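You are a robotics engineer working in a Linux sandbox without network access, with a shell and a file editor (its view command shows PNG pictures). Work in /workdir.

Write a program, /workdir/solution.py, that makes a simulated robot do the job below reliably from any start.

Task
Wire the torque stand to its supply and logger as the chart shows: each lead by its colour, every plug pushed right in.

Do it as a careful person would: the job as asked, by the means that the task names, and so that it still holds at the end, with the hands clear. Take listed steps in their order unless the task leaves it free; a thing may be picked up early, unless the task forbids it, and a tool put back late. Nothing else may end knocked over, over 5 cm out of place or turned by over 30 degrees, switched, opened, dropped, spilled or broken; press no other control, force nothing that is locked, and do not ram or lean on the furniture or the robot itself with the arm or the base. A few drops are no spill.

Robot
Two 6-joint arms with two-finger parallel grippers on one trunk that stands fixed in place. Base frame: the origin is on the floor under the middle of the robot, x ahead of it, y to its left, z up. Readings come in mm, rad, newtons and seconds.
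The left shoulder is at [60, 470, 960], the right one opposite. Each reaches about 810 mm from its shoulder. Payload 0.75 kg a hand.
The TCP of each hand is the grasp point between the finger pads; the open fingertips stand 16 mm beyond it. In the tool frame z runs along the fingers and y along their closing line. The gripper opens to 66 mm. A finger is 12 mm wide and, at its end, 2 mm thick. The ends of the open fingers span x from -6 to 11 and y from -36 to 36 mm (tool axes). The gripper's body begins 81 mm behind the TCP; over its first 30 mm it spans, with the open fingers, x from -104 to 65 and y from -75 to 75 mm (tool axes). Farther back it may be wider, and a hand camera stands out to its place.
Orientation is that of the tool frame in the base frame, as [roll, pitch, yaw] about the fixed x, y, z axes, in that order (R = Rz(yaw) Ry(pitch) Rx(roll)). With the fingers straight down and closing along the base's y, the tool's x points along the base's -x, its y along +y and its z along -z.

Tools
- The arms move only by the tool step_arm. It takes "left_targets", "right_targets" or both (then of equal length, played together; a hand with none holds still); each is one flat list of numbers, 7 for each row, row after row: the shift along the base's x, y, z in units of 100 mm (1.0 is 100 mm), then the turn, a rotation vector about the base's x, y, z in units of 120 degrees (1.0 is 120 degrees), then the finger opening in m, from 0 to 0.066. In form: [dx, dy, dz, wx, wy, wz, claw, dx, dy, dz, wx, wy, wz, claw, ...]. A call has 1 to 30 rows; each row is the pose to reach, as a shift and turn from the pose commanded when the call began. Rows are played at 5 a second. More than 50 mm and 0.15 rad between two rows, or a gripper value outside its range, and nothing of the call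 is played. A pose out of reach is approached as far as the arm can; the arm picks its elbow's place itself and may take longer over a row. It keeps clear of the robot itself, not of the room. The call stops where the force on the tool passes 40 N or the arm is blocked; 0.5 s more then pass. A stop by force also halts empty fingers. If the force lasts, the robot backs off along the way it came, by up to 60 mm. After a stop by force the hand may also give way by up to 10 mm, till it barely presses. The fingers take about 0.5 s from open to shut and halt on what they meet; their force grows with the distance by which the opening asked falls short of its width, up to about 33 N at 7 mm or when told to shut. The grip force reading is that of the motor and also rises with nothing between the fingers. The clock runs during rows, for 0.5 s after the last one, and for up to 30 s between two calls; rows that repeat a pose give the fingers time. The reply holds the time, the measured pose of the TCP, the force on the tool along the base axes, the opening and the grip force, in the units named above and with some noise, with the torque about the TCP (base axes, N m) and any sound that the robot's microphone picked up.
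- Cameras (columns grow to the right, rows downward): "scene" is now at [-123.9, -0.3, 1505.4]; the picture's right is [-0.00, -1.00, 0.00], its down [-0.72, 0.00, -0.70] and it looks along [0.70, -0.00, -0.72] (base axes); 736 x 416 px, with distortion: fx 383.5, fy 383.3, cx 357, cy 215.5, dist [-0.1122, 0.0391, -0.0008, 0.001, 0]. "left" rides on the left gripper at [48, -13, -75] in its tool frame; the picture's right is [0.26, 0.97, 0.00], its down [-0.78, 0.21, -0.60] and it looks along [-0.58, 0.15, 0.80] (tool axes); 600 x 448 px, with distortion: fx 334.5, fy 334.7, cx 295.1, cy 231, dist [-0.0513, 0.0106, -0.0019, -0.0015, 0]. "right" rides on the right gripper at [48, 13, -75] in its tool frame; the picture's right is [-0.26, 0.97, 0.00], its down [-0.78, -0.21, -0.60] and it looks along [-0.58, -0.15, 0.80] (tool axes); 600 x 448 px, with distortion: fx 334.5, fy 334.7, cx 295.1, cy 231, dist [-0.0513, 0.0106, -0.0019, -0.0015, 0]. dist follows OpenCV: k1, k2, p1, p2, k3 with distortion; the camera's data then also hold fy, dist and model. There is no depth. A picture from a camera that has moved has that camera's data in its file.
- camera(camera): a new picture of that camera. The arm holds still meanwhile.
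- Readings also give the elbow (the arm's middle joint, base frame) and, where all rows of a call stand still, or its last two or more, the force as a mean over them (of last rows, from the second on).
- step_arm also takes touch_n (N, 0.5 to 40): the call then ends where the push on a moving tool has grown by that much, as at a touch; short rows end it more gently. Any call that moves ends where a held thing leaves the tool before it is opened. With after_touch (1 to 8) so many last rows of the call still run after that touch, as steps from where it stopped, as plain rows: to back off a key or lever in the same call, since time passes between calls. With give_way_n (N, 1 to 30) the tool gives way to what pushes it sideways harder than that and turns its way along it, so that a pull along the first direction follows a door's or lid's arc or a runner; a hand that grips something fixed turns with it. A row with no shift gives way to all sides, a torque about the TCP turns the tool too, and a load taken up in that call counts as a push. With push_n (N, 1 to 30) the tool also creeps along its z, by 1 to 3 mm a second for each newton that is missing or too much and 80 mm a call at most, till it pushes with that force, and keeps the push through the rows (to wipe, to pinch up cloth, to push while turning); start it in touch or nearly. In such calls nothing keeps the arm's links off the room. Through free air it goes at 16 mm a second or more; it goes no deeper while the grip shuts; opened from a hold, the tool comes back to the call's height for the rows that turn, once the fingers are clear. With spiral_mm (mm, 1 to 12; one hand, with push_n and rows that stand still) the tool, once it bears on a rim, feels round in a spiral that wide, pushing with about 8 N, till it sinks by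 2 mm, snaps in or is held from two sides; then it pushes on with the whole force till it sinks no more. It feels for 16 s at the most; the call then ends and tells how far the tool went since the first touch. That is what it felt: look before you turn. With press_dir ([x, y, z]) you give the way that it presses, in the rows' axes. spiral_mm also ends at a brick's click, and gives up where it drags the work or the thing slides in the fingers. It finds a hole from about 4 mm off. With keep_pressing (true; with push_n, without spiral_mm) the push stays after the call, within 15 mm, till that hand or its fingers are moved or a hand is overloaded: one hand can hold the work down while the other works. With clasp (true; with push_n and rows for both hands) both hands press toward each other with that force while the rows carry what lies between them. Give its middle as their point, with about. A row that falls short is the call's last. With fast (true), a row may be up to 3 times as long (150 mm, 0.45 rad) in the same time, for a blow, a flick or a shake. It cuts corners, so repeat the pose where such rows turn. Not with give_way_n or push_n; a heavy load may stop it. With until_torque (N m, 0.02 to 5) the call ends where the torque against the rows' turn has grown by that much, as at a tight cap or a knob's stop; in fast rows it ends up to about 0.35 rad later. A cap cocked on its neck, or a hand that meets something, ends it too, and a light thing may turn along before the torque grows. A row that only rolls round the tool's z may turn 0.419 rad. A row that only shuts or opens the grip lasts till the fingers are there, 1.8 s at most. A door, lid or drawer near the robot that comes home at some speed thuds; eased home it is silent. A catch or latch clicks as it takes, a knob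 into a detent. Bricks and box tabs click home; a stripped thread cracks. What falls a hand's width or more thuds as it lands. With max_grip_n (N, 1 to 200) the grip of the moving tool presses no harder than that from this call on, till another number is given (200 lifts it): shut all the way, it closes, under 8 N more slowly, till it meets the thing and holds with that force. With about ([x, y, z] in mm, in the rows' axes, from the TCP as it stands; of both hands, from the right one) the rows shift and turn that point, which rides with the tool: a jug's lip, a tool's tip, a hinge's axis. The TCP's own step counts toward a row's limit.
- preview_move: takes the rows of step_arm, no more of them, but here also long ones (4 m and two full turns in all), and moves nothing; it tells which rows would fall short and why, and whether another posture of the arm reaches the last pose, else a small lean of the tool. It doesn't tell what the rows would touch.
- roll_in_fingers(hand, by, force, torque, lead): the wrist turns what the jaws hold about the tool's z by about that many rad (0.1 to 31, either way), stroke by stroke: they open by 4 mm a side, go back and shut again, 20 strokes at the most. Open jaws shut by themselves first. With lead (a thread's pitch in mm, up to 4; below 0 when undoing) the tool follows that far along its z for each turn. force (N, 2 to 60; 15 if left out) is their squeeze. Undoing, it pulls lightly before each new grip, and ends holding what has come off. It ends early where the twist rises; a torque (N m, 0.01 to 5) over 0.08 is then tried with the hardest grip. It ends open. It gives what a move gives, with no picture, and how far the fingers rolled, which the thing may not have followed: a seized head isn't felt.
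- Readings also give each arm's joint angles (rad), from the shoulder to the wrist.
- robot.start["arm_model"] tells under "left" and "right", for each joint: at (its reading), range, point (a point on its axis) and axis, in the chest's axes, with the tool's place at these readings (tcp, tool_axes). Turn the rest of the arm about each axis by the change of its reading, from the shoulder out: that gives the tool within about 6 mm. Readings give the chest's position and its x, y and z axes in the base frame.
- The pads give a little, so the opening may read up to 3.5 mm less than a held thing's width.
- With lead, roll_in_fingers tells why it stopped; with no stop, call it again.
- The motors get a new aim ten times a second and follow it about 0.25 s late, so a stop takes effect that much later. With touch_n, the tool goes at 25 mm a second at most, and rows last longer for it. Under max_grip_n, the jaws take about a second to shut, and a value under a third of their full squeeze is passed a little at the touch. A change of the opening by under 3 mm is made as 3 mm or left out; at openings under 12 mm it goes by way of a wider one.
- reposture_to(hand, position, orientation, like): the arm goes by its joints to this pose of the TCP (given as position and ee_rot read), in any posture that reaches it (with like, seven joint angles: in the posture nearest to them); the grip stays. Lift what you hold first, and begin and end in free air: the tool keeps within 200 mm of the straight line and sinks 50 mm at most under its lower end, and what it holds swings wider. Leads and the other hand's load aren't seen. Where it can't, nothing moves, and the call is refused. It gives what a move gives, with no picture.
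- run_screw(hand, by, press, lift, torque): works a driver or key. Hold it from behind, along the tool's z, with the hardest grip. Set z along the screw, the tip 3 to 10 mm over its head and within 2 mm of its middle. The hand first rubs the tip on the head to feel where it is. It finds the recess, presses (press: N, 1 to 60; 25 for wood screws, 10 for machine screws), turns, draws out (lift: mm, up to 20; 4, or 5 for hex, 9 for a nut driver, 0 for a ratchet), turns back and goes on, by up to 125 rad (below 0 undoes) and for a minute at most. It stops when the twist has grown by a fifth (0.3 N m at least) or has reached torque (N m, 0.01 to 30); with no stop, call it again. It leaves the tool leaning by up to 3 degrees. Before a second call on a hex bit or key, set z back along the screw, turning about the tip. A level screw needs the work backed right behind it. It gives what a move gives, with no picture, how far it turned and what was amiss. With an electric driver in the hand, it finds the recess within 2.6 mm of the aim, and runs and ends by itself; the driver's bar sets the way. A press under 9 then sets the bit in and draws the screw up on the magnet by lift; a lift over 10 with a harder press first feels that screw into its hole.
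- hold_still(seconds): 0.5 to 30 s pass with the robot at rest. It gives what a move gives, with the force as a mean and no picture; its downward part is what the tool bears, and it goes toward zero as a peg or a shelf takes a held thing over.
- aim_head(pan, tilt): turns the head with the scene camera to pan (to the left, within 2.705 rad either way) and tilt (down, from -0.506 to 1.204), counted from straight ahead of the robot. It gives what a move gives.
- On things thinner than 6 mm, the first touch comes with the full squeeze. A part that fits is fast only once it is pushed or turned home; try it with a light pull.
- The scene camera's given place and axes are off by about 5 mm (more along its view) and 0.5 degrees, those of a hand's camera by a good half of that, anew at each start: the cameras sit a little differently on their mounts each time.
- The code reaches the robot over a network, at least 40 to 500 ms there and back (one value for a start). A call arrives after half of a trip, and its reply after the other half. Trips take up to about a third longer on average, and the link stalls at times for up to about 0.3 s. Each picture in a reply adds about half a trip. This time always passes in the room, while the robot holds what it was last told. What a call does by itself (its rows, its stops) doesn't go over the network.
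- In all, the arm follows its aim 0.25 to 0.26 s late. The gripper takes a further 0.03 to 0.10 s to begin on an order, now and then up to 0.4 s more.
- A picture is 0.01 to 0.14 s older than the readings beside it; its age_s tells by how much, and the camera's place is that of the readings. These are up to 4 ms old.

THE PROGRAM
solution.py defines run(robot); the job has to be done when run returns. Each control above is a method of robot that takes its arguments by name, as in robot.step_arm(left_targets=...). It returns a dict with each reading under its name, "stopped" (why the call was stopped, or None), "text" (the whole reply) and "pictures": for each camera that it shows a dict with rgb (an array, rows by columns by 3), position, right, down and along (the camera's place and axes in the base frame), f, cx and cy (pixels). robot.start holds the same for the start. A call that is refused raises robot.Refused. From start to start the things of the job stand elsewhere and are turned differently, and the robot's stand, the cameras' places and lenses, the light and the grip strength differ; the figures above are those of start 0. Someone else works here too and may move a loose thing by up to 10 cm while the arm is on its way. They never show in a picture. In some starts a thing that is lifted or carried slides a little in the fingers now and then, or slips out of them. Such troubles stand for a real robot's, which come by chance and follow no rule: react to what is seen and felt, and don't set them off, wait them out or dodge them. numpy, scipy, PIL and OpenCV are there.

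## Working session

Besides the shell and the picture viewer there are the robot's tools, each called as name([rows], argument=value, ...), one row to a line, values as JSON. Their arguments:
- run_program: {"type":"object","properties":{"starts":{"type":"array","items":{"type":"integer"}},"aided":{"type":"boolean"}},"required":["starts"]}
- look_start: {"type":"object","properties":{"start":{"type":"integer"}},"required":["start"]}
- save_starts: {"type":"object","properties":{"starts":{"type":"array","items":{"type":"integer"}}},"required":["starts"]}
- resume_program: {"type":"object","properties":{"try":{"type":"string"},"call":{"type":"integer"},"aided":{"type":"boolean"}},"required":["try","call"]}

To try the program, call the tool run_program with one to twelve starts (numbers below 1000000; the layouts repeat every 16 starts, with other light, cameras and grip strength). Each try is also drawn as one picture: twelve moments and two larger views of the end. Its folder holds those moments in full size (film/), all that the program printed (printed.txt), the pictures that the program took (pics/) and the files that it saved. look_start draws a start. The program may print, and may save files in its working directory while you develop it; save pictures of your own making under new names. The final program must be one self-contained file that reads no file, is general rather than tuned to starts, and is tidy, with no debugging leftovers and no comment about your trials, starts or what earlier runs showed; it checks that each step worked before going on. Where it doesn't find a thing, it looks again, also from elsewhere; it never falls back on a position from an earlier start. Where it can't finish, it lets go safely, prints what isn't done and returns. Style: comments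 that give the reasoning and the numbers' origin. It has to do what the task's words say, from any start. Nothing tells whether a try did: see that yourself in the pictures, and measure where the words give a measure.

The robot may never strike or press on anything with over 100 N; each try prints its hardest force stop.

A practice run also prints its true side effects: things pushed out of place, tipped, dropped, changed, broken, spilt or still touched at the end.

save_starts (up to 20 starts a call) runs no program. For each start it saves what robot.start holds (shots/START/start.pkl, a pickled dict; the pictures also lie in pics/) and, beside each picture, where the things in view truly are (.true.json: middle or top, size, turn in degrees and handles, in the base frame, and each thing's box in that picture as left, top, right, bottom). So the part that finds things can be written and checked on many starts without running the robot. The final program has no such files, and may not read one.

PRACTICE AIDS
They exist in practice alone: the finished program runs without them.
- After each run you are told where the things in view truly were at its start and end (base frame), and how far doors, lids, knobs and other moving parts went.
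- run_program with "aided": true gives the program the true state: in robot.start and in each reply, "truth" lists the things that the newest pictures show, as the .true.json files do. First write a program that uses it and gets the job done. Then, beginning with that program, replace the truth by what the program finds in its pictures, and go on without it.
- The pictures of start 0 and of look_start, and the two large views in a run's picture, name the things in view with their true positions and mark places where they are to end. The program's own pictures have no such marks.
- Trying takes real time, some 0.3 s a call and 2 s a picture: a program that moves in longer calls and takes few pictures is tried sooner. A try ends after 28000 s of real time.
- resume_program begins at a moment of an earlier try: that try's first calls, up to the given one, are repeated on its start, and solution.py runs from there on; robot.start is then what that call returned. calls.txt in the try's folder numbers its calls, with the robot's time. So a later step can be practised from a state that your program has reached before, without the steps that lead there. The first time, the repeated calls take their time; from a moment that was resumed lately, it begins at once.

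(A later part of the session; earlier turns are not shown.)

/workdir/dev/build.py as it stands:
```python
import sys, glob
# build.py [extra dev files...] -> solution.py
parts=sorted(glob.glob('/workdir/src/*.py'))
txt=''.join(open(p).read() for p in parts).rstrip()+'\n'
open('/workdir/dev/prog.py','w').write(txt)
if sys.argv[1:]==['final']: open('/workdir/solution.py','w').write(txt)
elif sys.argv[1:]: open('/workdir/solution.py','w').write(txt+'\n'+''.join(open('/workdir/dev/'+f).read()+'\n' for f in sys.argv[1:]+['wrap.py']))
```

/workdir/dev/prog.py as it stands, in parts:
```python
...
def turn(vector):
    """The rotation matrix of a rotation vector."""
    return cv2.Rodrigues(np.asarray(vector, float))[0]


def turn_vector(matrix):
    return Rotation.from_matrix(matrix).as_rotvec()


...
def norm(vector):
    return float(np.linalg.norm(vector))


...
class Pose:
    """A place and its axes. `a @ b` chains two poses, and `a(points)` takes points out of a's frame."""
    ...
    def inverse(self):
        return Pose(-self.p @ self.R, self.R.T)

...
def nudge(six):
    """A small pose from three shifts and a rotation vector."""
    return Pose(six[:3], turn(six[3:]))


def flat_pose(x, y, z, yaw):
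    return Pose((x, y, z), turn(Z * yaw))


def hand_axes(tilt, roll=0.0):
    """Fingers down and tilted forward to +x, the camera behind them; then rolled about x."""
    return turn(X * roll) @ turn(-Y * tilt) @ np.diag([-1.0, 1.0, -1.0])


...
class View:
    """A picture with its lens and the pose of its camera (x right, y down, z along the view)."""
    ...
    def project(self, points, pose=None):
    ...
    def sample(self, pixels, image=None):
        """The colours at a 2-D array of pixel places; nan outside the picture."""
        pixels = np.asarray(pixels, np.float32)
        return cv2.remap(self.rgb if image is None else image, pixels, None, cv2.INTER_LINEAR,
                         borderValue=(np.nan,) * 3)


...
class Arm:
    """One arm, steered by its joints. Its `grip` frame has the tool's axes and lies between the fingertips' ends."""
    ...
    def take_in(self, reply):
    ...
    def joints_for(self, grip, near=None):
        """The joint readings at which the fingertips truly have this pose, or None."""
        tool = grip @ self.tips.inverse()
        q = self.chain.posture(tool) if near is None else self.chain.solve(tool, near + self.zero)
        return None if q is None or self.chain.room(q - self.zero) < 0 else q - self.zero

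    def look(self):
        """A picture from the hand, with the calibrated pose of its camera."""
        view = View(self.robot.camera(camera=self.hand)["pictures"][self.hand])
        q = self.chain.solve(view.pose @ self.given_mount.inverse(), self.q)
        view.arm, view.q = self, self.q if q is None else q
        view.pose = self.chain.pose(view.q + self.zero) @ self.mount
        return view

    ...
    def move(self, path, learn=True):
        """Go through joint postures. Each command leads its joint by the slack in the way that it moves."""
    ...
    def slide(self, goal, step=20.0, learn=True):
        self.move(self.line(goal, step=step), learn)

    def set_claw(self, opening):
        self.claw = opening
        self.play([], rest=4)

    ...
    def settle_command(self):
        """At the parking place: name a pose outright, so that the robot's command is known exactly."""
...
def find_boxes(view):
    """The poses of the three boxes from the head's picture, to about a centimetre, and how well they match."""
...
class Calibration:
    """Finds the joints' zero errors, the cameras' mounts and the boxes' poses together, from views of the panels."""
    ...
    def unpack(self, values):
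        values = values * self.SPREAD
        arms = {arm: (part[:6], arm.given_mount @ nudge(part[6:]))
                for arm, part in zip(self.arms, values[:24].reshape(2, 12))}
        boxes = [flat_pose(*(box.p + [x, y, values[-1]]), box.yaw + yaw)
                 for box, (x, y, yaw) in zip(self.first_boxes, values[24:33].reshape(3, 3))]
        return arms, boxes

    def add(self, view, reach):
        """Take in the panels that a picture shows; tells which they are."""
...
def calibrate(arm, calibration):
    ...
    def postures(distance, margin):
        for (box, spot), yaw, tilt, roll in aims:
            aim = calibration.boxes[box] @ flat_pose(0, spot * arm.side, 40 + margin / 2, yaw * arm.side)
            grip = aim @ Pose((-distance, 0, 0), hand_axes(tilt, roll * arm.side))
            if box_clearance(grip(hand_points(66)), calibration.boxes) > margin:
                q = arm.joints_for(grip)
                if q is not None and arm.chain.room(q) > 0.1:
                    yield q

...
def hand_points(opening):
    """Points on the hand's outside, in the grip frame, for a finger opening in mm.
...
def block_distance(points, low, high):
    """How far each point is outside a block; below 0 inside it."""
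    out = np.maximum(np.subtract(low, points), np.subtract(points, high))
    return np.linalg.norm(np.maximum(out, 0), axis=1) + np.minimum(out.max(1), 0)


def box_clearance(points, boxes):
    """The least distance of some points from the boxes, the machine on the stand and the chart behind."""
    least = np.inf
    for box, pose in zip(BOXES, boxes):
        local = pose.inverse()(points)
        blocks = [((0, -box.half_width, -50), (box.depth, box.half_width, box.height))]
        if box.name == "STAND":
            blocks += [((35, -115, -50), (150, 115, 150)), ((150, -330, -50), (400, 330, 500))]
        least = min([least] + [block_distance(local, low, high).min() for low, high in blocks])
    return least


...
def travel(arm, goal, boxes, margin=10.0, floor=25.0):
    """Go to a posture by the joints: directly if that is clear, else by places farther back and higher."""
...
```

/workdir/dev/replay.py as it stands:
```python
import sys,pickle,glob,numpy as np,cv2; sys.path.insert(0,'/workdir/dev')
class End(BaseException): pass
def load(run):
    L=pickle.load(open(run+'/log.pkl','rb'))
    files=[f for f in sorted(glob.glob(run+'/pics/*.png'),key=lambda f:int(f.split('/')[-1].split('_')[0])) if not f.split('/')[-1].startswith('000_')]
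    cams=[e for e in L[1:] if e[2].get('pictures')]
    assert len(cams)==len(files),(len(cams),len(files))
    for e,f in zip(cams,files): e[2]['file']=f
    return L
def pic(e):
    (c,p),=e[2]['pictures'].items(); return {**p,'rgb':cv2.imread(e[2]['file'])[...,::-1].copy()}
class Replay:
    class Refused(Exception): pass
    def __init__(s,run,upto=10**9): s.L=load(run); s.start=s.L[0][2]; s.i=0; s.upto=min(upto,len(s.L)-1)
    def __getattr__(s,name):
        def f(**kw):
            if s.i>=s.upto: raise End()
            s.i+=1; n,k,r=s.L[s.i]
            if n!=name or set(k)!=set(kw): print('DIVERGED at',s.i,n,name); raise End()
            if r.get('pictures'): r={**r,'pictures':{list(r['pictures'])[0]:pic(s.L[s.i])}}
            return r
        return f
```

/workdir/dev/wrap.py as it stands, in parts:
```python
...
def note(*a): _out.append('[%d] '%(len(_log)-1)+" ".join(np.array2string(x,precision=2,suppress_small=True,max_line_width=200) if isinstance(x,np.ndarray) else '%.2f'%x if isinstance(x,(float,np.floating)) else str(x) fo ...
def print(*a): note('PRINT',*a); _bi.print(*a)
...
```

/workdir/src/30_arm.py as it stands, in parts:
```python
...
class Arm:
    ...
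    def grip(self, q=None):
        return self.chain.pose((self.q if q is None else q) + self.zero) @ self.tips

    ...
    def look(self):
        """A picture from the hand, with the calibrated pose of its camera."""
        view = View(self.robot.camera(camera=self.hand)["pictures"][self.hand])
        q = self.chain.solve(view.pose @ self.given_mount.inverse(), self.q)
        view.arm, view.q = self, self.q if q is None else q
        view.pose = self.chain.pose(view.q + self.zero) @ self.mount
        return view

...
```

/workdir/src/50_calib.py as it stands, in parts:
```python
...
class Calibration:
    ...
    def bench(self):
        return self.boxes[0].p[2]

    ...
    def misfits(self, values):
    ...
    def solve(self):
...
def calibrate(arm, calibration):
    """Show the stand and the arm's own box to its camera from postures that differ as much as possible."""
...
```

```bash
cd /workdir && grep -v TEXT $(ls -d runs/* | tail -1)/out.txt | cut -c1-260
```

```text
[6] down 120 200 left hand would fall short: row 2 (row 2: the arm would meet the robot's body; short by 55.0 mm and 0.0 rad; no clear posture reaches the last pose from here)
[7] down 170 200 left hand would fall short: row 2 (row 2: the arm would meet the robot's body; short by 54.0 mm and 0.0 rad; no clear posture reaches the last pose from here)
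[8] down 190 200 left hand would fall short: row 2 (row 2: the arm would meet the robot's body; short by 28.0 mm and 0.0 rad; no clear posture reaches the last pose from here)
[9] down 200 200 every row is in reach
[10] down 210 200 every row is in reach
[11] down 225 200 every row is in reach
[12] down 240 200 every row is in reach
[13] back 100 750 left hand would fall short: row 3 (row 3: the arm would meet the robot's body; short by 91.0 mm and 0.0 rad; no clear posture reaches the last pose from here)
[14] back 100 780 left hand would fall short: row 3 (row 3: the arm would meet the robot's body; short by 55.0 mm and 0.0 rad; no clear posture reaches the last pose from here)
[15] back 100 810 left hand would fall short: row 3 (row 3: the arm would meet the robot's body; short by 43.0 mm and 0.0 rad; no clear posture reaches the last pose from here)
[16] back 100 840 left hand would fall short: row 3 (row 3: the arm would meet the robot's body; short by 38.0 mm and 0.0 rad; no clear posture reaches the last pose from here)
[17] back 300 750 left hand would fall short: row 3 (row 3: the arm would meet the robot's body; short by 92.0 mm and 0.0 rad; no clear posture reaches the last pose from here)
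[18] back 300 780 left hand would fall short: row 3 (row 3: the arm would meet the robot's body; short by 55.0 mm and 0.0 rad; no clear posture reaches the last pose from here)
[19] back 300 810 left hand would fall short: row 3 (row 3: the arm would meet the robot's body; short by 43.0 mm and 0.0 rad; no clear posture reaches the last pose from here)
[20] back 300 840 left hand would fall short: row 3 (row 3: the arm would meet the robot's body; short by 37.0 mm and 0.0 rad; no clear posture reaches the last pose from here)
[20] ['stopped', 'text', 'left hand would fall short', 'pictures']
[20] real 7.77 cpu 0.61
```

```bash
cd /workdir && python3 - <<'E'
def sub(f,a,b):
    s=open(f).read(); assert a in s,(f,a); open(f,'w').write(s.replace(a,b))
sub('src/60_clear.py','''    """The least distance of some points from the boxes, the machine on the stand and the chart behind."""
    least = np.inf
''','''    """The least distance of some points from the boxes, the chart behind them and the robot's own stand."""
    # The robot keeps its hands off its base plate and shoulders by its readings, so these are drawn 10 mm larger.
    mirrored = np.c_[points[:, 0], np.abs(points[:, 1]), points[:, 2]]
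    least = min(block_distance(mirrored, (-500, -1, 0), (183, 900, 846)).min(),
                block_distance(mirrored, (-500, 370, 0), (165, 570, 1000)).min())
''')
E
sed -i 's/box_clearance/clearance/' src/*.py dev/x1.py; cat > dev/off.py <<'E'
import sys,os; sys.path.insert(0,'/workdir/dev')
from replay import *
import prog; from prog import *
np.set_printoptions(precision=2,suppress=True,linewidth=220)
class Fake:
    def __init__(s,st): s.start=st
    def camera(s,camera): return {'pictures':{camera:pic(s.e)}}
def session(run,ncal=11,fresh=False):
    "calibrates offline; returns arms, cal, L and a function giving the view of call i"
    L=load(run); rob=Fake(L[0][2]); A={h:Arm(rob,h) for h in ('left','right')}
    def view(i):
        h=L[i][1]['camera']
        if h=='scene': return View(pic(L[i]))
        j=max(k for k in range(i) if 'left_position' in L[k][2]); A[h].take_in(L[j][2]); rob.e=L[i]; return A[h].look()
    cams=[i for i,e in enumerate(L) if e[0]=='camera']; f=run+'/cal.pkl'
    if os.path.exists(f) and not fresh:
        boxes,values=pickle.load(open(f,'rb')); cal=Calibration(list(A.values()),[Pose(*b) for b in boxes]); cal.values=values
        arms,cal.boxes=cal.unpack(values)
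        for a,(z,m) in arms.items(): a.zero,a.mount=z,m
    else:
        cal=Calibration(list(A.values()),find_boxes(view(cams[0]))[0])
        for h in A:
            g=0
            for i in cams:
                if L[i][1]['camera']==h and g<ncal and 'target' not in L[i][2]: g+=bool(cal.add(view(i),45 if g<2 else 20))
        pickle.dump(([(b.p,b.R) for b in cal.first_boxes],cal.values),open(f,'wb'))
    return A,cal,L,view
def true_pose(t): return flat_pose(*t['centre'],np.radians(t['yaw']+(-90 if t['name'][:3] in ('red','blu') else 90)))
def crop(v,c,r,z,polys=(),dots=(),gain=1.):
    x,y=int(c[0])-r,int(c[1])-r; M=np.array([[z,0,-z*x+(z-1)/2],[0,z,-z*y+(z-1)/2]],float)
    im=cv2.warpAffine(np.clip(v.rgb[...,::-1]*gain,0,255).astype(np.uint8),M,(int(2*r*z),int(2*r*z)),flags=cv2.INTER_CUBIC)
    for p in polys: cv2.polylines(im,[np.int32((cv2.convexHull(np.float32(p))[:,0]@M[:,:2].T+M[:,2])*16)],True,(255,0,255),1,16,4)
    for p in dots: cv2.circle(im,tuple(np.int32((M[:,:2]@p+M[:,2])*16)),16,(0,255,255),-1,16,4)
    return im[::-1,::-1].copy() if hasattr(v,'arm') else im
def sheet(ims,cols,f='/workdir/tmp/a.png'):
    ims=list(ims); ims+=[ims[0]*0]*(-len(ims)%cols); cv2.imwrite(f,np.vstack([np.hstack(ims[i:i+cols]) for i in range(0,len(ims),cols)]))
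E
python3 dev/build.py x1.py; cat > dev/t8.py <<'E'
from off import *
A,cal,L,view=session('runs/012_start0'); ims=[]
T=[i for i,e in enumerate(L) if 'target' in e[2]]
for i in [T[k] for k in (0,1,4,5,6,7,10,11)]:
    v=view(i); P=true_pose(L[i][2]['target']); ims.append(crop(v,v.project(P.p),75,2.6,dots=v.project(P([[0,0,0],[25,0,0],[-25,0,0]]))))
sheet(ims,4)
E
python3 dev/t8.py
```

```text
(no output)
```

View /workdir/tmp/a.png

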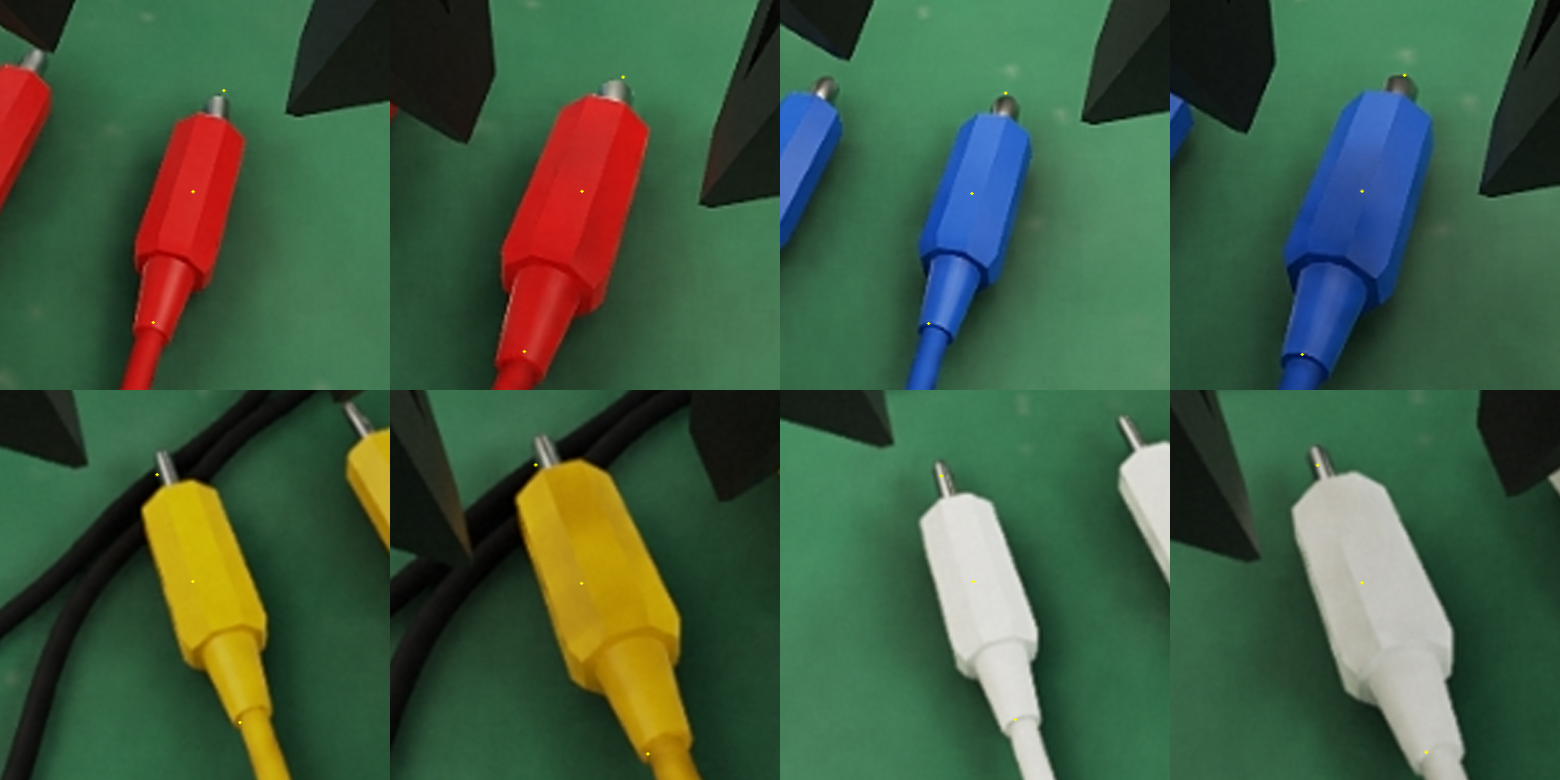

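```bash
cd /workdir && cat > src/70_plugs.py <<'E'

# ---------------------------------------------------------------- seeing plugs

# A plug's frame lies in the middle of its body's front face, with x along the pin. The body is an
# octagon, and a cone leads from it to the cord. The sizes were fitted to close pictures.
BODY_WIDTH, BODY_LENGTH, PLUG_LENGTH = 12.0, 26.0, 40.0
CONE_RADII = (4.3, 2.8)
CORD_RADIUS = 2.0
PINS = {"red": (10.0, 2.75), "blue": (10.0, 2.75),              # length and radius
        "black": (14.0, 2.0), "yellow": (14.0, 2.0), "white": (14.0, 2.0)}


def prism(sides, *rings):
    """The corners of a body of rings (x, radius) round the x axis, with a flat side down."""
    angles = (np.arange(sides) + 0.5) * 2 * np.pi / sides
    return np.array([(x, radius * np.sin(a), radius * np.cos(a)) for x, radius in rings for a in angles])


def plug_pieces(colour):
    """Body, cone, pin and the first stretch of cord."""
    corner, (length, radius) = BODY_WIDTH / 2 / np.cos(np.pi / 8), PINS[colour]
    return [prism(8, (0, corner), (-BODY_LENGTH, corner)),
            prism(24, (-BODY_LENGTH, CONE_RADII[0]), (-PLUG_LENGTH, CONE_RADII[1])),
            prism(16, (0, radius), (length - 1, radius), (length, radius - 1)),
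            prism(12, (-PLUG_LENGTH, CORD_RADIUS + 0.4), (-PLUG_LENGTH - 12, CORD_RADIUS + 1))]


def finger_pieces(opening):
    """The last 36 mm of the left and the right finger in the grip frame, as fitted to their outlines."""
    finger = np.array([(-5, 0, 0), (5, 0, 0), (-5, 1.64, 0), (5, 1.64, 0),
                       (-17, 3.27, -36), (-17, 3.67, -36), (12.4, 3.67, -36), (12.4, 17.1, -36)])
    return [(finger + Y * opening / 2) * [1, side, 1] for side in (1, -1)]


def ramp(value, low, high):
    return np.clip((value - low) / (high - low), 0, 1)


def greenness(rgb):
    """How much a colour looks like the bench's mat, from 0 to 1."""
    r, g, b = np.moveaxis(rgb + 4, -1, 0)
    return ramp(g / r, 1.15, 1.35) * ramp(g / b, 1.03, 1.15)


def likeness(rgb, colour, mat):
    """How much each pixel looks like a plug of this colour, from 0 to 1; `mat` is the mat's brightness."""
    r, g, b = np.moveaxis(rgb + 6, -1, 0)
    top, least = np.maximum(np.maximum(r, g), b), np.minimum(np.minimum(r, g), b)
    if colour == "red":
        return ramp(r / np.maximum(g, b), 1.3, 2.0)
    if colour == "blue":
        return ramp(b / r, 1.4, 2.0) * ramp(b / g, 1.05, 1.35)
    if colour == "yellow":
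        return ramp(g / b, 1.6, 2.3) * ramp(r / g, 0.8, 1.0) * ramp(g / r, 0.5, 0.65)
    if colour == "white":
        return ramp(least / top, 0.6, 0.75) * ramp(top / mat, 0.6, 0.9)
    return (1 - greenness(rgb)) * ramp(least / top, 0.45, 0.6) * (1 - ramp(top / mat, 0.6, 0.9))


def mat_brightness(view):
    green = view.rgb[::4, ::4][greenness(view.rgb[::4, ::4]) > 0.9]
    return float(np.percentile(green[:, 1], 65)) if len(green) > 50 else 110.0


def inside(pixels, corners, margin):
    """Which pixels lie within `margin` of the convex hull of some corners."""
    hull = cv2.convexHull(np.float32(corners))
    return np.array([cv2.pointPolygonTest(hull, (float(x), float(y)), True) > -margin for x, y in pixels], bool)


def outline(view, pieces, used, covers=(), gap=2.0):
    """Points along the joint outline of convex pieces.

    Gives each point as weights of all the pieces' corners, its outward normal in the picture and its piece.
    `covers` are further pieces that may hide the outline.
    """
    corners = [view.project(piece) for piece in list(pieces) + list(covers)]
    first = np.cumsum([0] + [len(piece) for piece in pieces])
    weights, normals, owners = [], [], []
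    for k in used:
        a = cv2.convexHull(np.float32(corners[k]), returnPoints=False).ravel()
        b = np.roll(a, -1)
        edges = corners[k][b] - corners[k][a]
        lengths = np.linalg.norm(edges, axis=1) + 1e-9
        ends = np.cumsum(lengths)
        along = np.arange(gap / 2, ends[-1], gap)
        edge = np.searchsorted(ends, along)
        part = 1 - (ends[edge] - along) / lengths[edge]
        pixels = corners[k][a[edge]] + part[:, None] * edges[edge]
        free = np.ones(len(along), bool)
        for m, other in enumerate(corners):
            if m != k:
                free &= ~inside(pixels, other, 2.0)
        weight = np.zeros((len(along), first[-1]))
        weight[np.arange(len(along)), first[k] + a[edge]] = 1 - part
        weight[np.arange(len(along)), first[k] + b[edge]] = part
        normal = edges[edge, ::-1] * [1, -1] / lengths[edge, None]
        normal *= np.sign(((pixels - corners[k].mean(0)) * normal).sum(1))[:, None]
        weights.append(weight[free])
        normals.append(normal[free])
        owners += [k] * int(free.sum())
    return np.vstack(weights), np.vstack(normals), np.array(owners, int)


def find_edges(view, pixels, normals, reach, belongs):
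    """Where along each normal a thing ends, to a fraction of a pixel; nan where no such edge shows.

    `belongs` tells of colours how much they look like the thing.
    """
    if not len(pixels):
        return np.zeros(0)
    steps = np.arange(-reach - 3, reach + 3.01, 0.5)
    profile = view.sample(pixels[:, None] + steps[:, None] * normals[:, None])
    windows = np.lib.stride_tricks.sliding_window_view(np.nan_to_num(profile), 13, axis=1)
    own, beyond = windows[..., :3].mean(-1), windows[..., -3:].mean(-1)
    # The best place is where the thing's colour ends and the colour changes fastest.
    drop = belongs(own) - belongs(beyond)
    change = np.linalg.norm(windows[..., 4] - windows[..., 8], axis=-1)
    best = (ramp(drop, 0.2, 0.6) * change * (1 - 0.3 * (steps[6:-6] / reach) ** 2)).argmax(1)
    pick = np.arange(len(pixels)), best
    contrast = own[pick] - beyond[pick]
    # A blurred edge mixes two colours: summing the thing's share over the window tells where it lies.
    share = np.einsum("ncs,nc->ns", windows[pick] - beyond[pick][..., None], contrast)
    share /= (contrast ** 2).sum(1)[:, None] + 1e-6
    offset = (share[:, 2:-2].sum(1) - 4.5) / 2
    good = ((drop[pick] > 0.35) & (np.linalg.norm(contrast, axis=1) > 14) & (np.abs(offset) < 1)
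            & np.isfinite(profile).all((1, 2)))
    return np.where(good, steps[6:-6][best] + offset, np.nan)


Fit = namedtuple("Fit", "pose share covariance")


def fit_outline(view, pieces, used, belongs, pose, spread, covers=(), reaches=(8, 4, 2, 1.5)):
    """Refine a pose until the pieces' outline lies on the picture's edges.

    `spread` is how far the pose may be off, as three shifts and three turns in its own axes. Gives the
    pose, the share of the outline that was found there, and the covariance of those six.
    """
    corners, spread, values = np.vstack(pieces), np.array(spread, float), np.zeros(6)
    for reach in reaches:
        now = pose @ nudge(values * spread)
        weights, normals, owners = outline(view, [now(piece) for piece in pieces], used, covers)
        points = weights @ corners
        pixels = view.project(now(points))
        found = np.full(len(pixels), np.nan)
        for piece, test in zip(used, belongs):
            mine = owners == piece
            found[mine] = find_edges(view, pixels[mine], normals[mine], reach, test)
        ok = np.isfinite(found)
        if ok.sum() < 12:
            return Fit(pose, 0.0, np.diag(spread ** 2))
        edges = pixels[ok] + found[ok, None] * normals[ok]

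        def misses(values):
            return ((view.project((pose @ nudge(values * spread))(points[ok])) - edges) * normals[ok]).sum(1)

        for _ in range(6):
            miss = misses(values)
            J = np.array([(misses(values + step) - miss) / 1e-3 for step in np.eye(6) * 1e-3]).T
            # Neighbouring points err alike, so each counts as if it were a pixel off; far ones count less.
            weight = 1 / (1 + (miss / (0.25 * reach)) ** 2)
            information = (J.T * weight) @ J + np.eye(6)
            values = values - np.linalg.solve(information, (J.T * weight) @ miss + values)
    share = np.sum(np.abs(misses(values)) < 0.8) / len(pixels)
    return Fit(pose @ nudge(values * spread), float(share), np.linalg.inv(information) * np.outer(spread, spread))


def fingers_in(view):
    return [view.arm.grip(view.q)(piece) for piece in finger_pieces(view.width)]


def fit_plug(view, colour, pose, spread, held=False, reaches=(8, 4, 2, 1.5)):
    mat = mat_brightness(view)

    def plastic(rgb):
        return likeness(rgb, colour, mat)

    def metal(rgb):
        return 1 - greenness(rgb)

    # Of a held plug, only the finger on the camera's side hides a part.
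    covers = fingers_in(view)
    if held:
        covers = [covers[int(view.arm.mount.p[1] < 0)]]
    return fit_outline(view, plug_pieces(colour), (0, 1, 2), (plastic, plastic, metal), pose, spread, covers, reaches)

E
sed -i 's/        view.arm, view.q = self, self.q if q is None else q/        view.arm, view.width, view.q = self, self.width, self.q if q is None else q/' src/30_arm.py
python3 dev/build.py x1.py; cat > dev/t9.py <<'E'
from off import *
A,cal,L,view=session('runs/012_start0'); ims=[]
T=[i for i,e in enumerate(L) if 'target' in e[2]]; D=[]
for i in T:
    v=view(i); t=L[i][2]['target']; c=t['name'].split()[0]; P=true_pose(t)@Pose((20-PINS[c][0]/2,0,0))
    f=fit_plug(v,c,P,[3,3,2,.1,.03,.1]); D.append([v,c,P,f.pose])
def pieces(d,c):
    Lb,Lt,r1,r2,lp1,rp1,lp2,rp2,ch1,ch2,W=d; lp,rp,ch=(lp1,rp1,ch1) if c in('red','blue') else (lp2,rp2,ch2); k=6/np.cos(np.pi/8)
    return [prism(8,(0,k),(-Lb,k)),prism(24,(-Lb,r1),(-Lt,r2)),prism(16,(0,rp),(lp-1,rp),(lp,rp-ch)),prism(12,(-Lt,2.4),(-Lt-12,3))]
z=np.r_[26,40,4.3,2.8,10,2.75,14,2,1,1,12,np.zeros(5*len(D))]
def pose(k,z): a=z[11+5*k:16+5*k]; return D[k][3]@nudge(np.r_[a[:3],a[3]/20,0,a[4]/20])
for reach in (6,4,3,2,2):
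    E=[]
    for k,(v,c,P,_) in enumerate(D):
        p=pose(k,z); pc=[p(x) for x in pieces(z[:11],c)]; W,N,O=outline(v,pc,(0,1,2),fingers_in(v),1.5); uv=v.project(W@np.vstack(pc)); mat=mat_brightness(v)
        e=np.where(O<2,find_edges(v,uv,N,reach,lambda x:likeness(x,c,mat)),find_edges(v,uv,N,reach,lambda x:1-greenness(x))); ok=np.isfinite(e)
        E.append((W[ok],N[ok],(uv+e[:,None]*N)[ok]))
    f=lambda z:np.concatenate([((D[k][0].project(pose(k,z)(W@np.vstack(pieces(z[:11],D[k][1]))))-u)*N).sum(1) for k,(W,N,u) in enumerate(E)]+[z[8:11]-[1,1,12]])
    z=least_squares(f,z,loss='cauchy',f_scale=reach/6,max_nfev=12).x; print(np.median(np.abs(f(z))).round(2),z[:11])
for k,(v,c,P,_) in enumerate(D):
    p=pose(k,z); d=P.inverse()@p; print(c,d.p,np.degrees(turn_vector(d.R)))
    if k%2 and k not in (3,): ims.append(crop(v,v.project(p([-13,0,0])),75,2.6,polys=[v.project(p(x)) for x in pieces(z[:11],c)[:3]],dots=E[k][2]))
sheet(ims[:4],4)
E
python3 dev/t9.py
```

```text
0.18 [25.87 39.16  4.21  2.41 10.75  1.16 13.96  1.02  0.86  1.19 12.  ]
0.12 [25.19 51.83  4.08  0.57 10.95  1.19 14.17  1.05  1.31  1.21 12.  ]
0.17 [ 24.98  92.34   3.9   -4.44  10.81   1.31  14.29   1.03 -17.82   1.18  12.  ]
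0.1 [ 24.91  92.01   4.08   4.52  10.88   1.98  14.29   1.05 -15.81   1.1   12.  ]
0.11 [ 24.79  92.09   3.96  -2.79  11.34   1.49  14.35   0.92 -15.29   1.01  12.  ]
red [-11.45  -1.06  10.09] [-0.4   0.76  0.36]
red [-10.68  -1.27   7.58] [2.11 1.98 0.48]
red [-11.75  -1.88  11.6 ] [1.29 0.64 0.22]
red [-10.79  -1.73   7.68] [1.33 1.55 0.41]
blue [-10.37  -3.96   9.19] [0.45 0.32 1.17]
blue [-10.12  -3.12   7.5 ] [-0.12  1.71  1.4 ]
yellow [-8.35 -0.17 12.26] [-0.72  0.89 -0.15]
yellow [-7.45 -0.17  9.17] [-1.4   2.04 -0.59]
yellow [-8.13 -0.05 12.01] [ 0.49  0.94 -0.09]
yellow [-7.15 -0.08  8.75] [-0.1   1.78 -0.39]
white [-8.82  0.87 10.98] [1.53 0.62 0.34]
white [-7.75  0.85  7.75] [-0.88  2.24 -0.18]
white [-8.69  1.15 10.85] [0.71 0.56 0.37]
white [-7.45  1.18  7.7 ] [-0.29  1.71  0.04]
```

View /workdir/tmp/a.png

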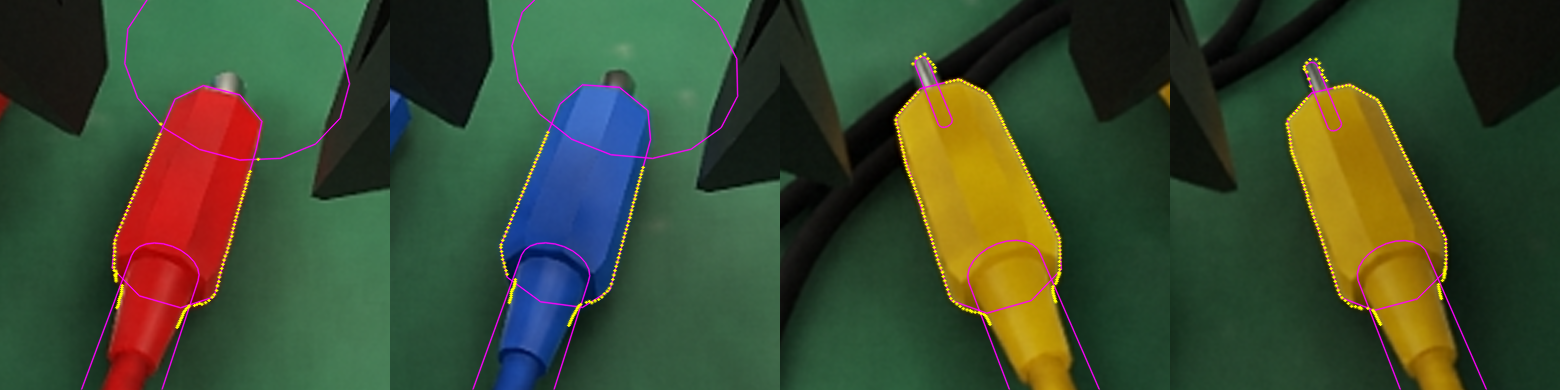

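```bash
cd /workdir && sed -i 's/^BODY_WIDTH, BODY_LENGTH, PLUG_LENGTH = .*/BODY_WIDTH, BODY_LENGTH, PLUG_LENGTH = 13.0, 28.0, 40.0/; s/(10.0, 2.75)/(10.0, 2.0)/g; s/(14.0, 2.0)/(14.0, 1.3)/g; s/^CONE_RADII = .*/CONE_RADII = (4.5, 2.9)/' src/70_plugs.py && python3 dev/build.py && sed -i 's/k=6\/np.cos/k=6.5\/np.cos/; s/z=np.r_\[26,40,4.3,2.8,10,2.75,14,2,1,1,12,/z0=np.r_[28,40,4.5,2.9,10,2,14,1.3,.5,.5,13]; z=np.r_[z0,/; s/\[z\[8:11\]-\[1,1,12\]\]/[(z[:11]-z0)*.7]/; s/z=least_squares(f,z,loss=.cauchy.,f_scale=reach\/6,max_nfev=12).x/w=1\/np.sqrt(1+(f(z)\/(reach\/4))**2); w[-11:]=1; z=least_squares(lambda z:f(z)*w,z,max_nfev=6).x/; s/(-Lt,2.4),(-Lt-12,3)/(-Lt,2.0),(-Lt-12,2.2)/' dev/t9.py && cd dev && cd .. && PYTHONPATH=dev python3 dev/t9.py
```

```text
Traceback (most recent call last):
  File "/workdir/dev/t9.py", line 1, in <module>
    from off import *
  File "/workdir/dev/off.py", line 2, in <module>
    from replay import *
  File "/workdir/dev/replay.py", line 1, in <module>
    import sys,pickle,glob,numpy as np,cv2; sys.path.insert(0,'/workdir/dev')
    ^^^^^^^^^^^^^^^^^^^^^^^^^^^^^^^^^^^^^^
ModuleNotFoundError: No module named 'cv2'
```

View /workdir/tmp/a.png

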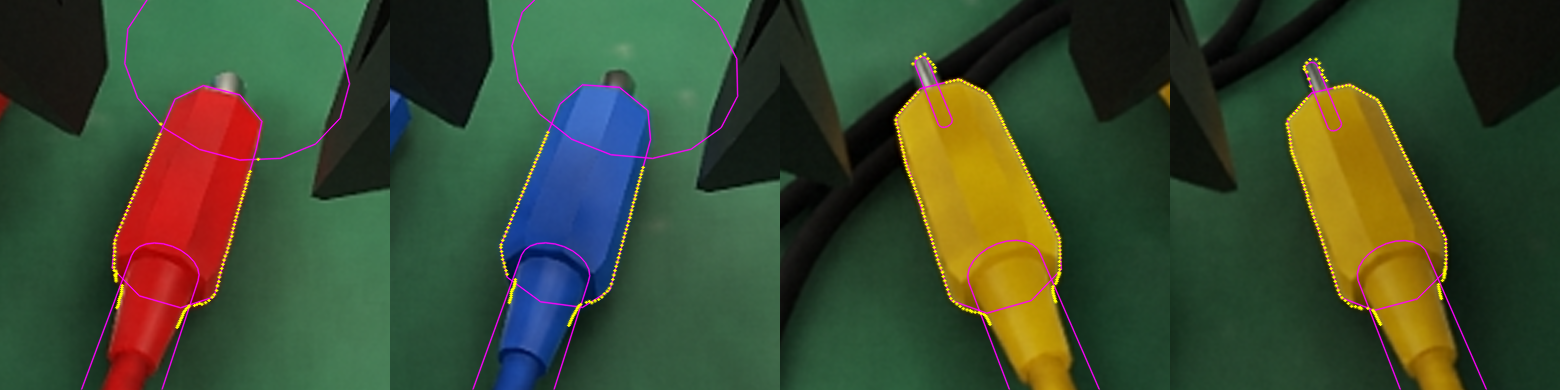

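```bash
cd /workdir && python3 dev/t9.py
```

```text
0.12 [27.32 39.52  4.4   2.85 10.72  1.66 13.88  1.19  0.58 -0.02 13.  ]
0.11 [27.15 39.5   4.39  2.82 10.93  1.55 14.03  1.05  0.58 -0.09 13.  ]
0.11 [27.08 39.53  4.39  2.8  11.05  1.5  14.1   1.42  0.6   0.33 13.  ]
0.1 [27.02 39.48  4.39  2.8  11.13  1.48 13.99  1.28  0.64  0.15 13.  ]
0.1 [26.99 39.45  4.39  2.8  11.32  1.46 14.06  1.22  0.77  0.14 13.  ]
red [-2.98 -0.02 -0.13] [-0.94  0.4   0.33]
red [-3.31  0.03  0.26] [0.46 0.77 0.41]
red [-2.77 -0.85  0.27] [-0.42  0.75  0.29]
red [-3.17 -0.53  0.41] [-0.39  0.6   0.38]
blue [-1.81 -0.92 -0.33] [0.53 0.29 1.  ]
blue [-2.96 -0.66  0.89] [-0.66  1.3   1.18]
yellow [-0.57 -1.48  3.42] [-0.9   0.67 -0.08]
yellow [-0.5  -1.5   2.99] [-0.43  0.99 -0.36]
yellow [-0.3  -1.47  2.88] [-0.1   0.65 -0.03]
yellow [-0.29 -1.45  2.52] [-0.4   1.4  -0.35]
white [-1.22 -0.15  1.89] [0.55 0.91 0.36]
white [-0.89 -0.39  1.47] [-0.28  1.17  0.1 ]
white [-0.69 -0.2   1.73] [0.42 0.7  0.33]
white [-0.64 -0.13  1.58] [-0.53  1.87 -0.05]
```

View /workdir/tmp/a.png

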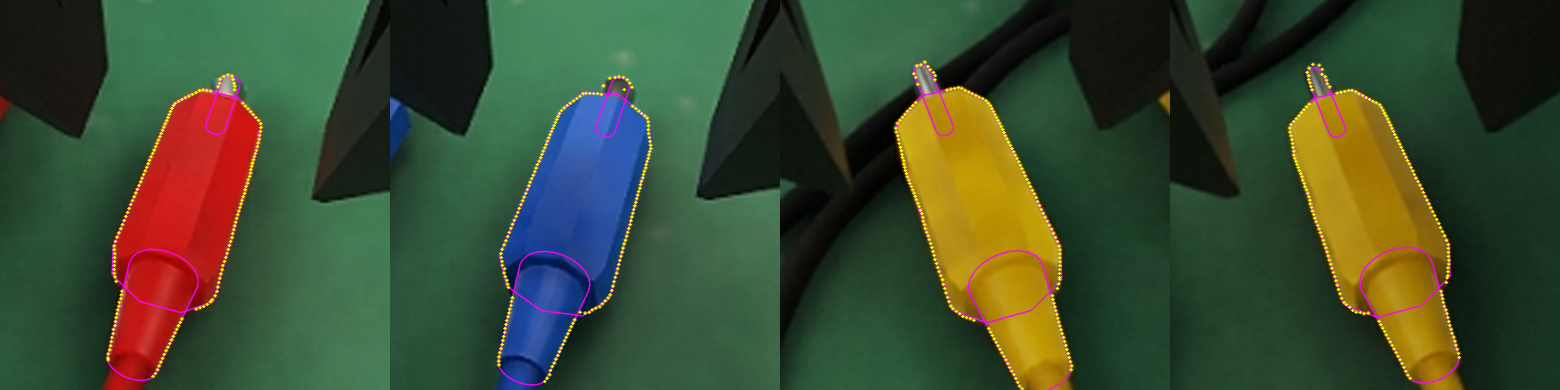

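```bash
cd /workdir && python3 - <<'E'
def sub(f,a,b):
    s=open(f).read(); assert a in s,(f,a); open(f,'w').write(s.replace(a,b))
f='src/70_plugs.py'
sub(f,'13.0, 28.0, 40.0','13.0, 27.0, 39.5'); sub(f,'(4.5, 2.9)','(4.4, 2.8)')
sub(f,'prism(12, (-PLUG_LENGTH, CORD_RADIUS + 0.4), (-PLUG_LENGTH - 12, CORD_RADIUS + 1))','prism(12, (-PLUG_LENGTH, CORD_RADIUS + 0.2), (-PLUG_LENGTH - 12, CORD_RADIUS + 1))')
sub(f,'''    def metal(rgb):
        return 1 - greenness(rgb)

''','')
sub(f,'''    return fit_outline(view, plug_pieces(colour), (0, 1, 2), (plastic, plastic, metal), pose, spread, covers, reaches)
''','''    # The pin mirrors its surroundings, so only body and cone are fitted.
    return fit_outline(view, plug_pieces(colour), (0, 1), plastic, pose, spread, covers, reaches)


def fit_fingertips(view):
    """Where the fingertips are as the camera sees them against the mat."""
    mat = mat_brightness(view)
    # Farther up, the fingers curve away from the simple wedges, so only their last 28 mm are used.
    pieces = [np.vstack([piece[:4], piece[[0, 2, 1, 3]] + (piece[4:] - piece[[0, 2, 1, 3]]) * 0.78])
              for piece in finger_pieces(view.width)]
    return fit_outline(view, pieces, (0, 1), lambda rgb: likeness(rgb, "black", mat), view.arm.grip(view.q),
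                       [3, 3, 3, 0.003, 0.003, 0.003], reaches=(20, 10, 5, 2.5, 1.5))
''')
sub(f,'''        found = np.full(len(pixels), np.nan)
        for piece, test in zip(used, belongs):
            mine = owners == piece
            found[mine] = find_edges(view, pixels[mine], normals[mine], reach, test)
''','''        found = find_edges(view, pixels, normals, reach, belongs)
''')
sub(f,'weights, normals, owners = outline(view','weights, normals = outline(view')
sub(f,'weights, normals, owners = [], [], []','weights, normals = [], []')
sub(f,'''        owners += [k] * int(free.sum())
    return np.vstack(weights), np.vstack(normals), np.array(owners, int)''','''    return np.vstack(weights), np.vstack(normals)''')
sub(f,"as weights of all the pieces' corners, its outward normal in the picture and its piece.","as weights of all the pieces' corners, and its outward normal in the picture.")
E
cat > src/80_plan.py <<'E'

# ---------------------------------------------------------------- choosing grasps

GRIP_AT = 13.0              # the fingers take the body this far behind its front face
GRASP_OPENING = 0.027       # 7 mm to spare on each side, and 10 mm from the other plug of a pair
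HOVER = 65.0                # the first look at a plug is from this far back along the fingers


def grasp_on(tilt, roll, backward):
    """The grip's pose in the frame of a lying plug, with the fingertips' lowest corner just over the bench."""
    corner = 5 * abs(np.sin(tilt)) * np.cos(roll) + (BODY_WIDTH / 2 + 1.6) * abs(np.sin(roll))
    depth = (BODY_WIDTH / 2 - 0.5 - corner) / (np.cos(tilt) * np.cos(roll))
    return Pose((-GRIP_AT, 0, 0), turn(Z * np.pi * backward) @ hand_axes(tilt, roll)) @ Pose((0, 0, depth))

E
cat > dev/x1.py <<'E'
def run(robot):
    arms=[Arm(robot,h) for h in ('left','right')]
    for a in arms: a.move([a.parking],learn=False); a.settle_command()
    robot.aim_head(pan=0.,tilt=0.85)
    r=robot.camera(camera='scene'); scene=View(r['pictures']['scene']); truth=r['truth']
    boxes,sc=find_boxes(scene); note('boxes',*[np.r_[b.p[:2],np.degrees(b.yaw)] for b in boxes],sc)
    cal=Calibration(arms,boxes)
    for a in arms:
        n=calibrate(a,cal); note(a.hand,'views',n,'zero',a.zero*1000,'mount',cal.values[6:12]*5 if a.side>0 else cal.values[18:24]*5)
        travel(a,a.parking,cal.boxes)
    note('boxes',*[np.r_[b.p,np.degrees(b.yaw)] for b in cal.boxes]); note('rms',max([m.std() for m in cal.misfits(cal.values)]))
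    todo=[t for t in truth if 'plug' in t['name']]
    for a in arms:
        a.set_claw(0.027)
        for t in list(todo):
            if a.side>0 and t['name'][:3] in ('yel','whi'): continue
            c=t['name'].split()[0]
            P=flat_pose(*t['centre'],np.radians(t['yaw']+(-90 if c in ('red','blue') else 90)))@Pose((20-PINS[c][0]/2,0,0)); best=None
            for back,roll,tilt in product((0,1),(0,.15,-.15,.3,-.3),(.35,.45,.28)):
                G=P@grasp_on(tilt,roll,back); q=a.joints_for(G)
                if q is not None and a.joints_for(G@Pose((0,0,-65))) is not None and clearance(G(hand_points(28)),cal.boxes)>4: best=G; break
            if best is None or back or roll: note(a.hand,t['name'],t['centre'],t['yaw'],None if best is None else (back,roll,tilt))
            if best is None: continue
            todo.remove(t)
            try:
                travel(a,a.joints_for(best@Pose((0,0,-65))),cal.boxes,3); a.look(); _log[-1][2]['target']=t
                a.slide(best@Pose((0,0,-24))); a.look(); _log[-1][2]['target']=t
                a.slide(best@Pose((0,0,-65)))
            except Trouble as e: note(e)
        travel(a,a.parking,cal.boxes,3)
E
python3 dev/build.py x1.py
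```

```text
(no output)
```

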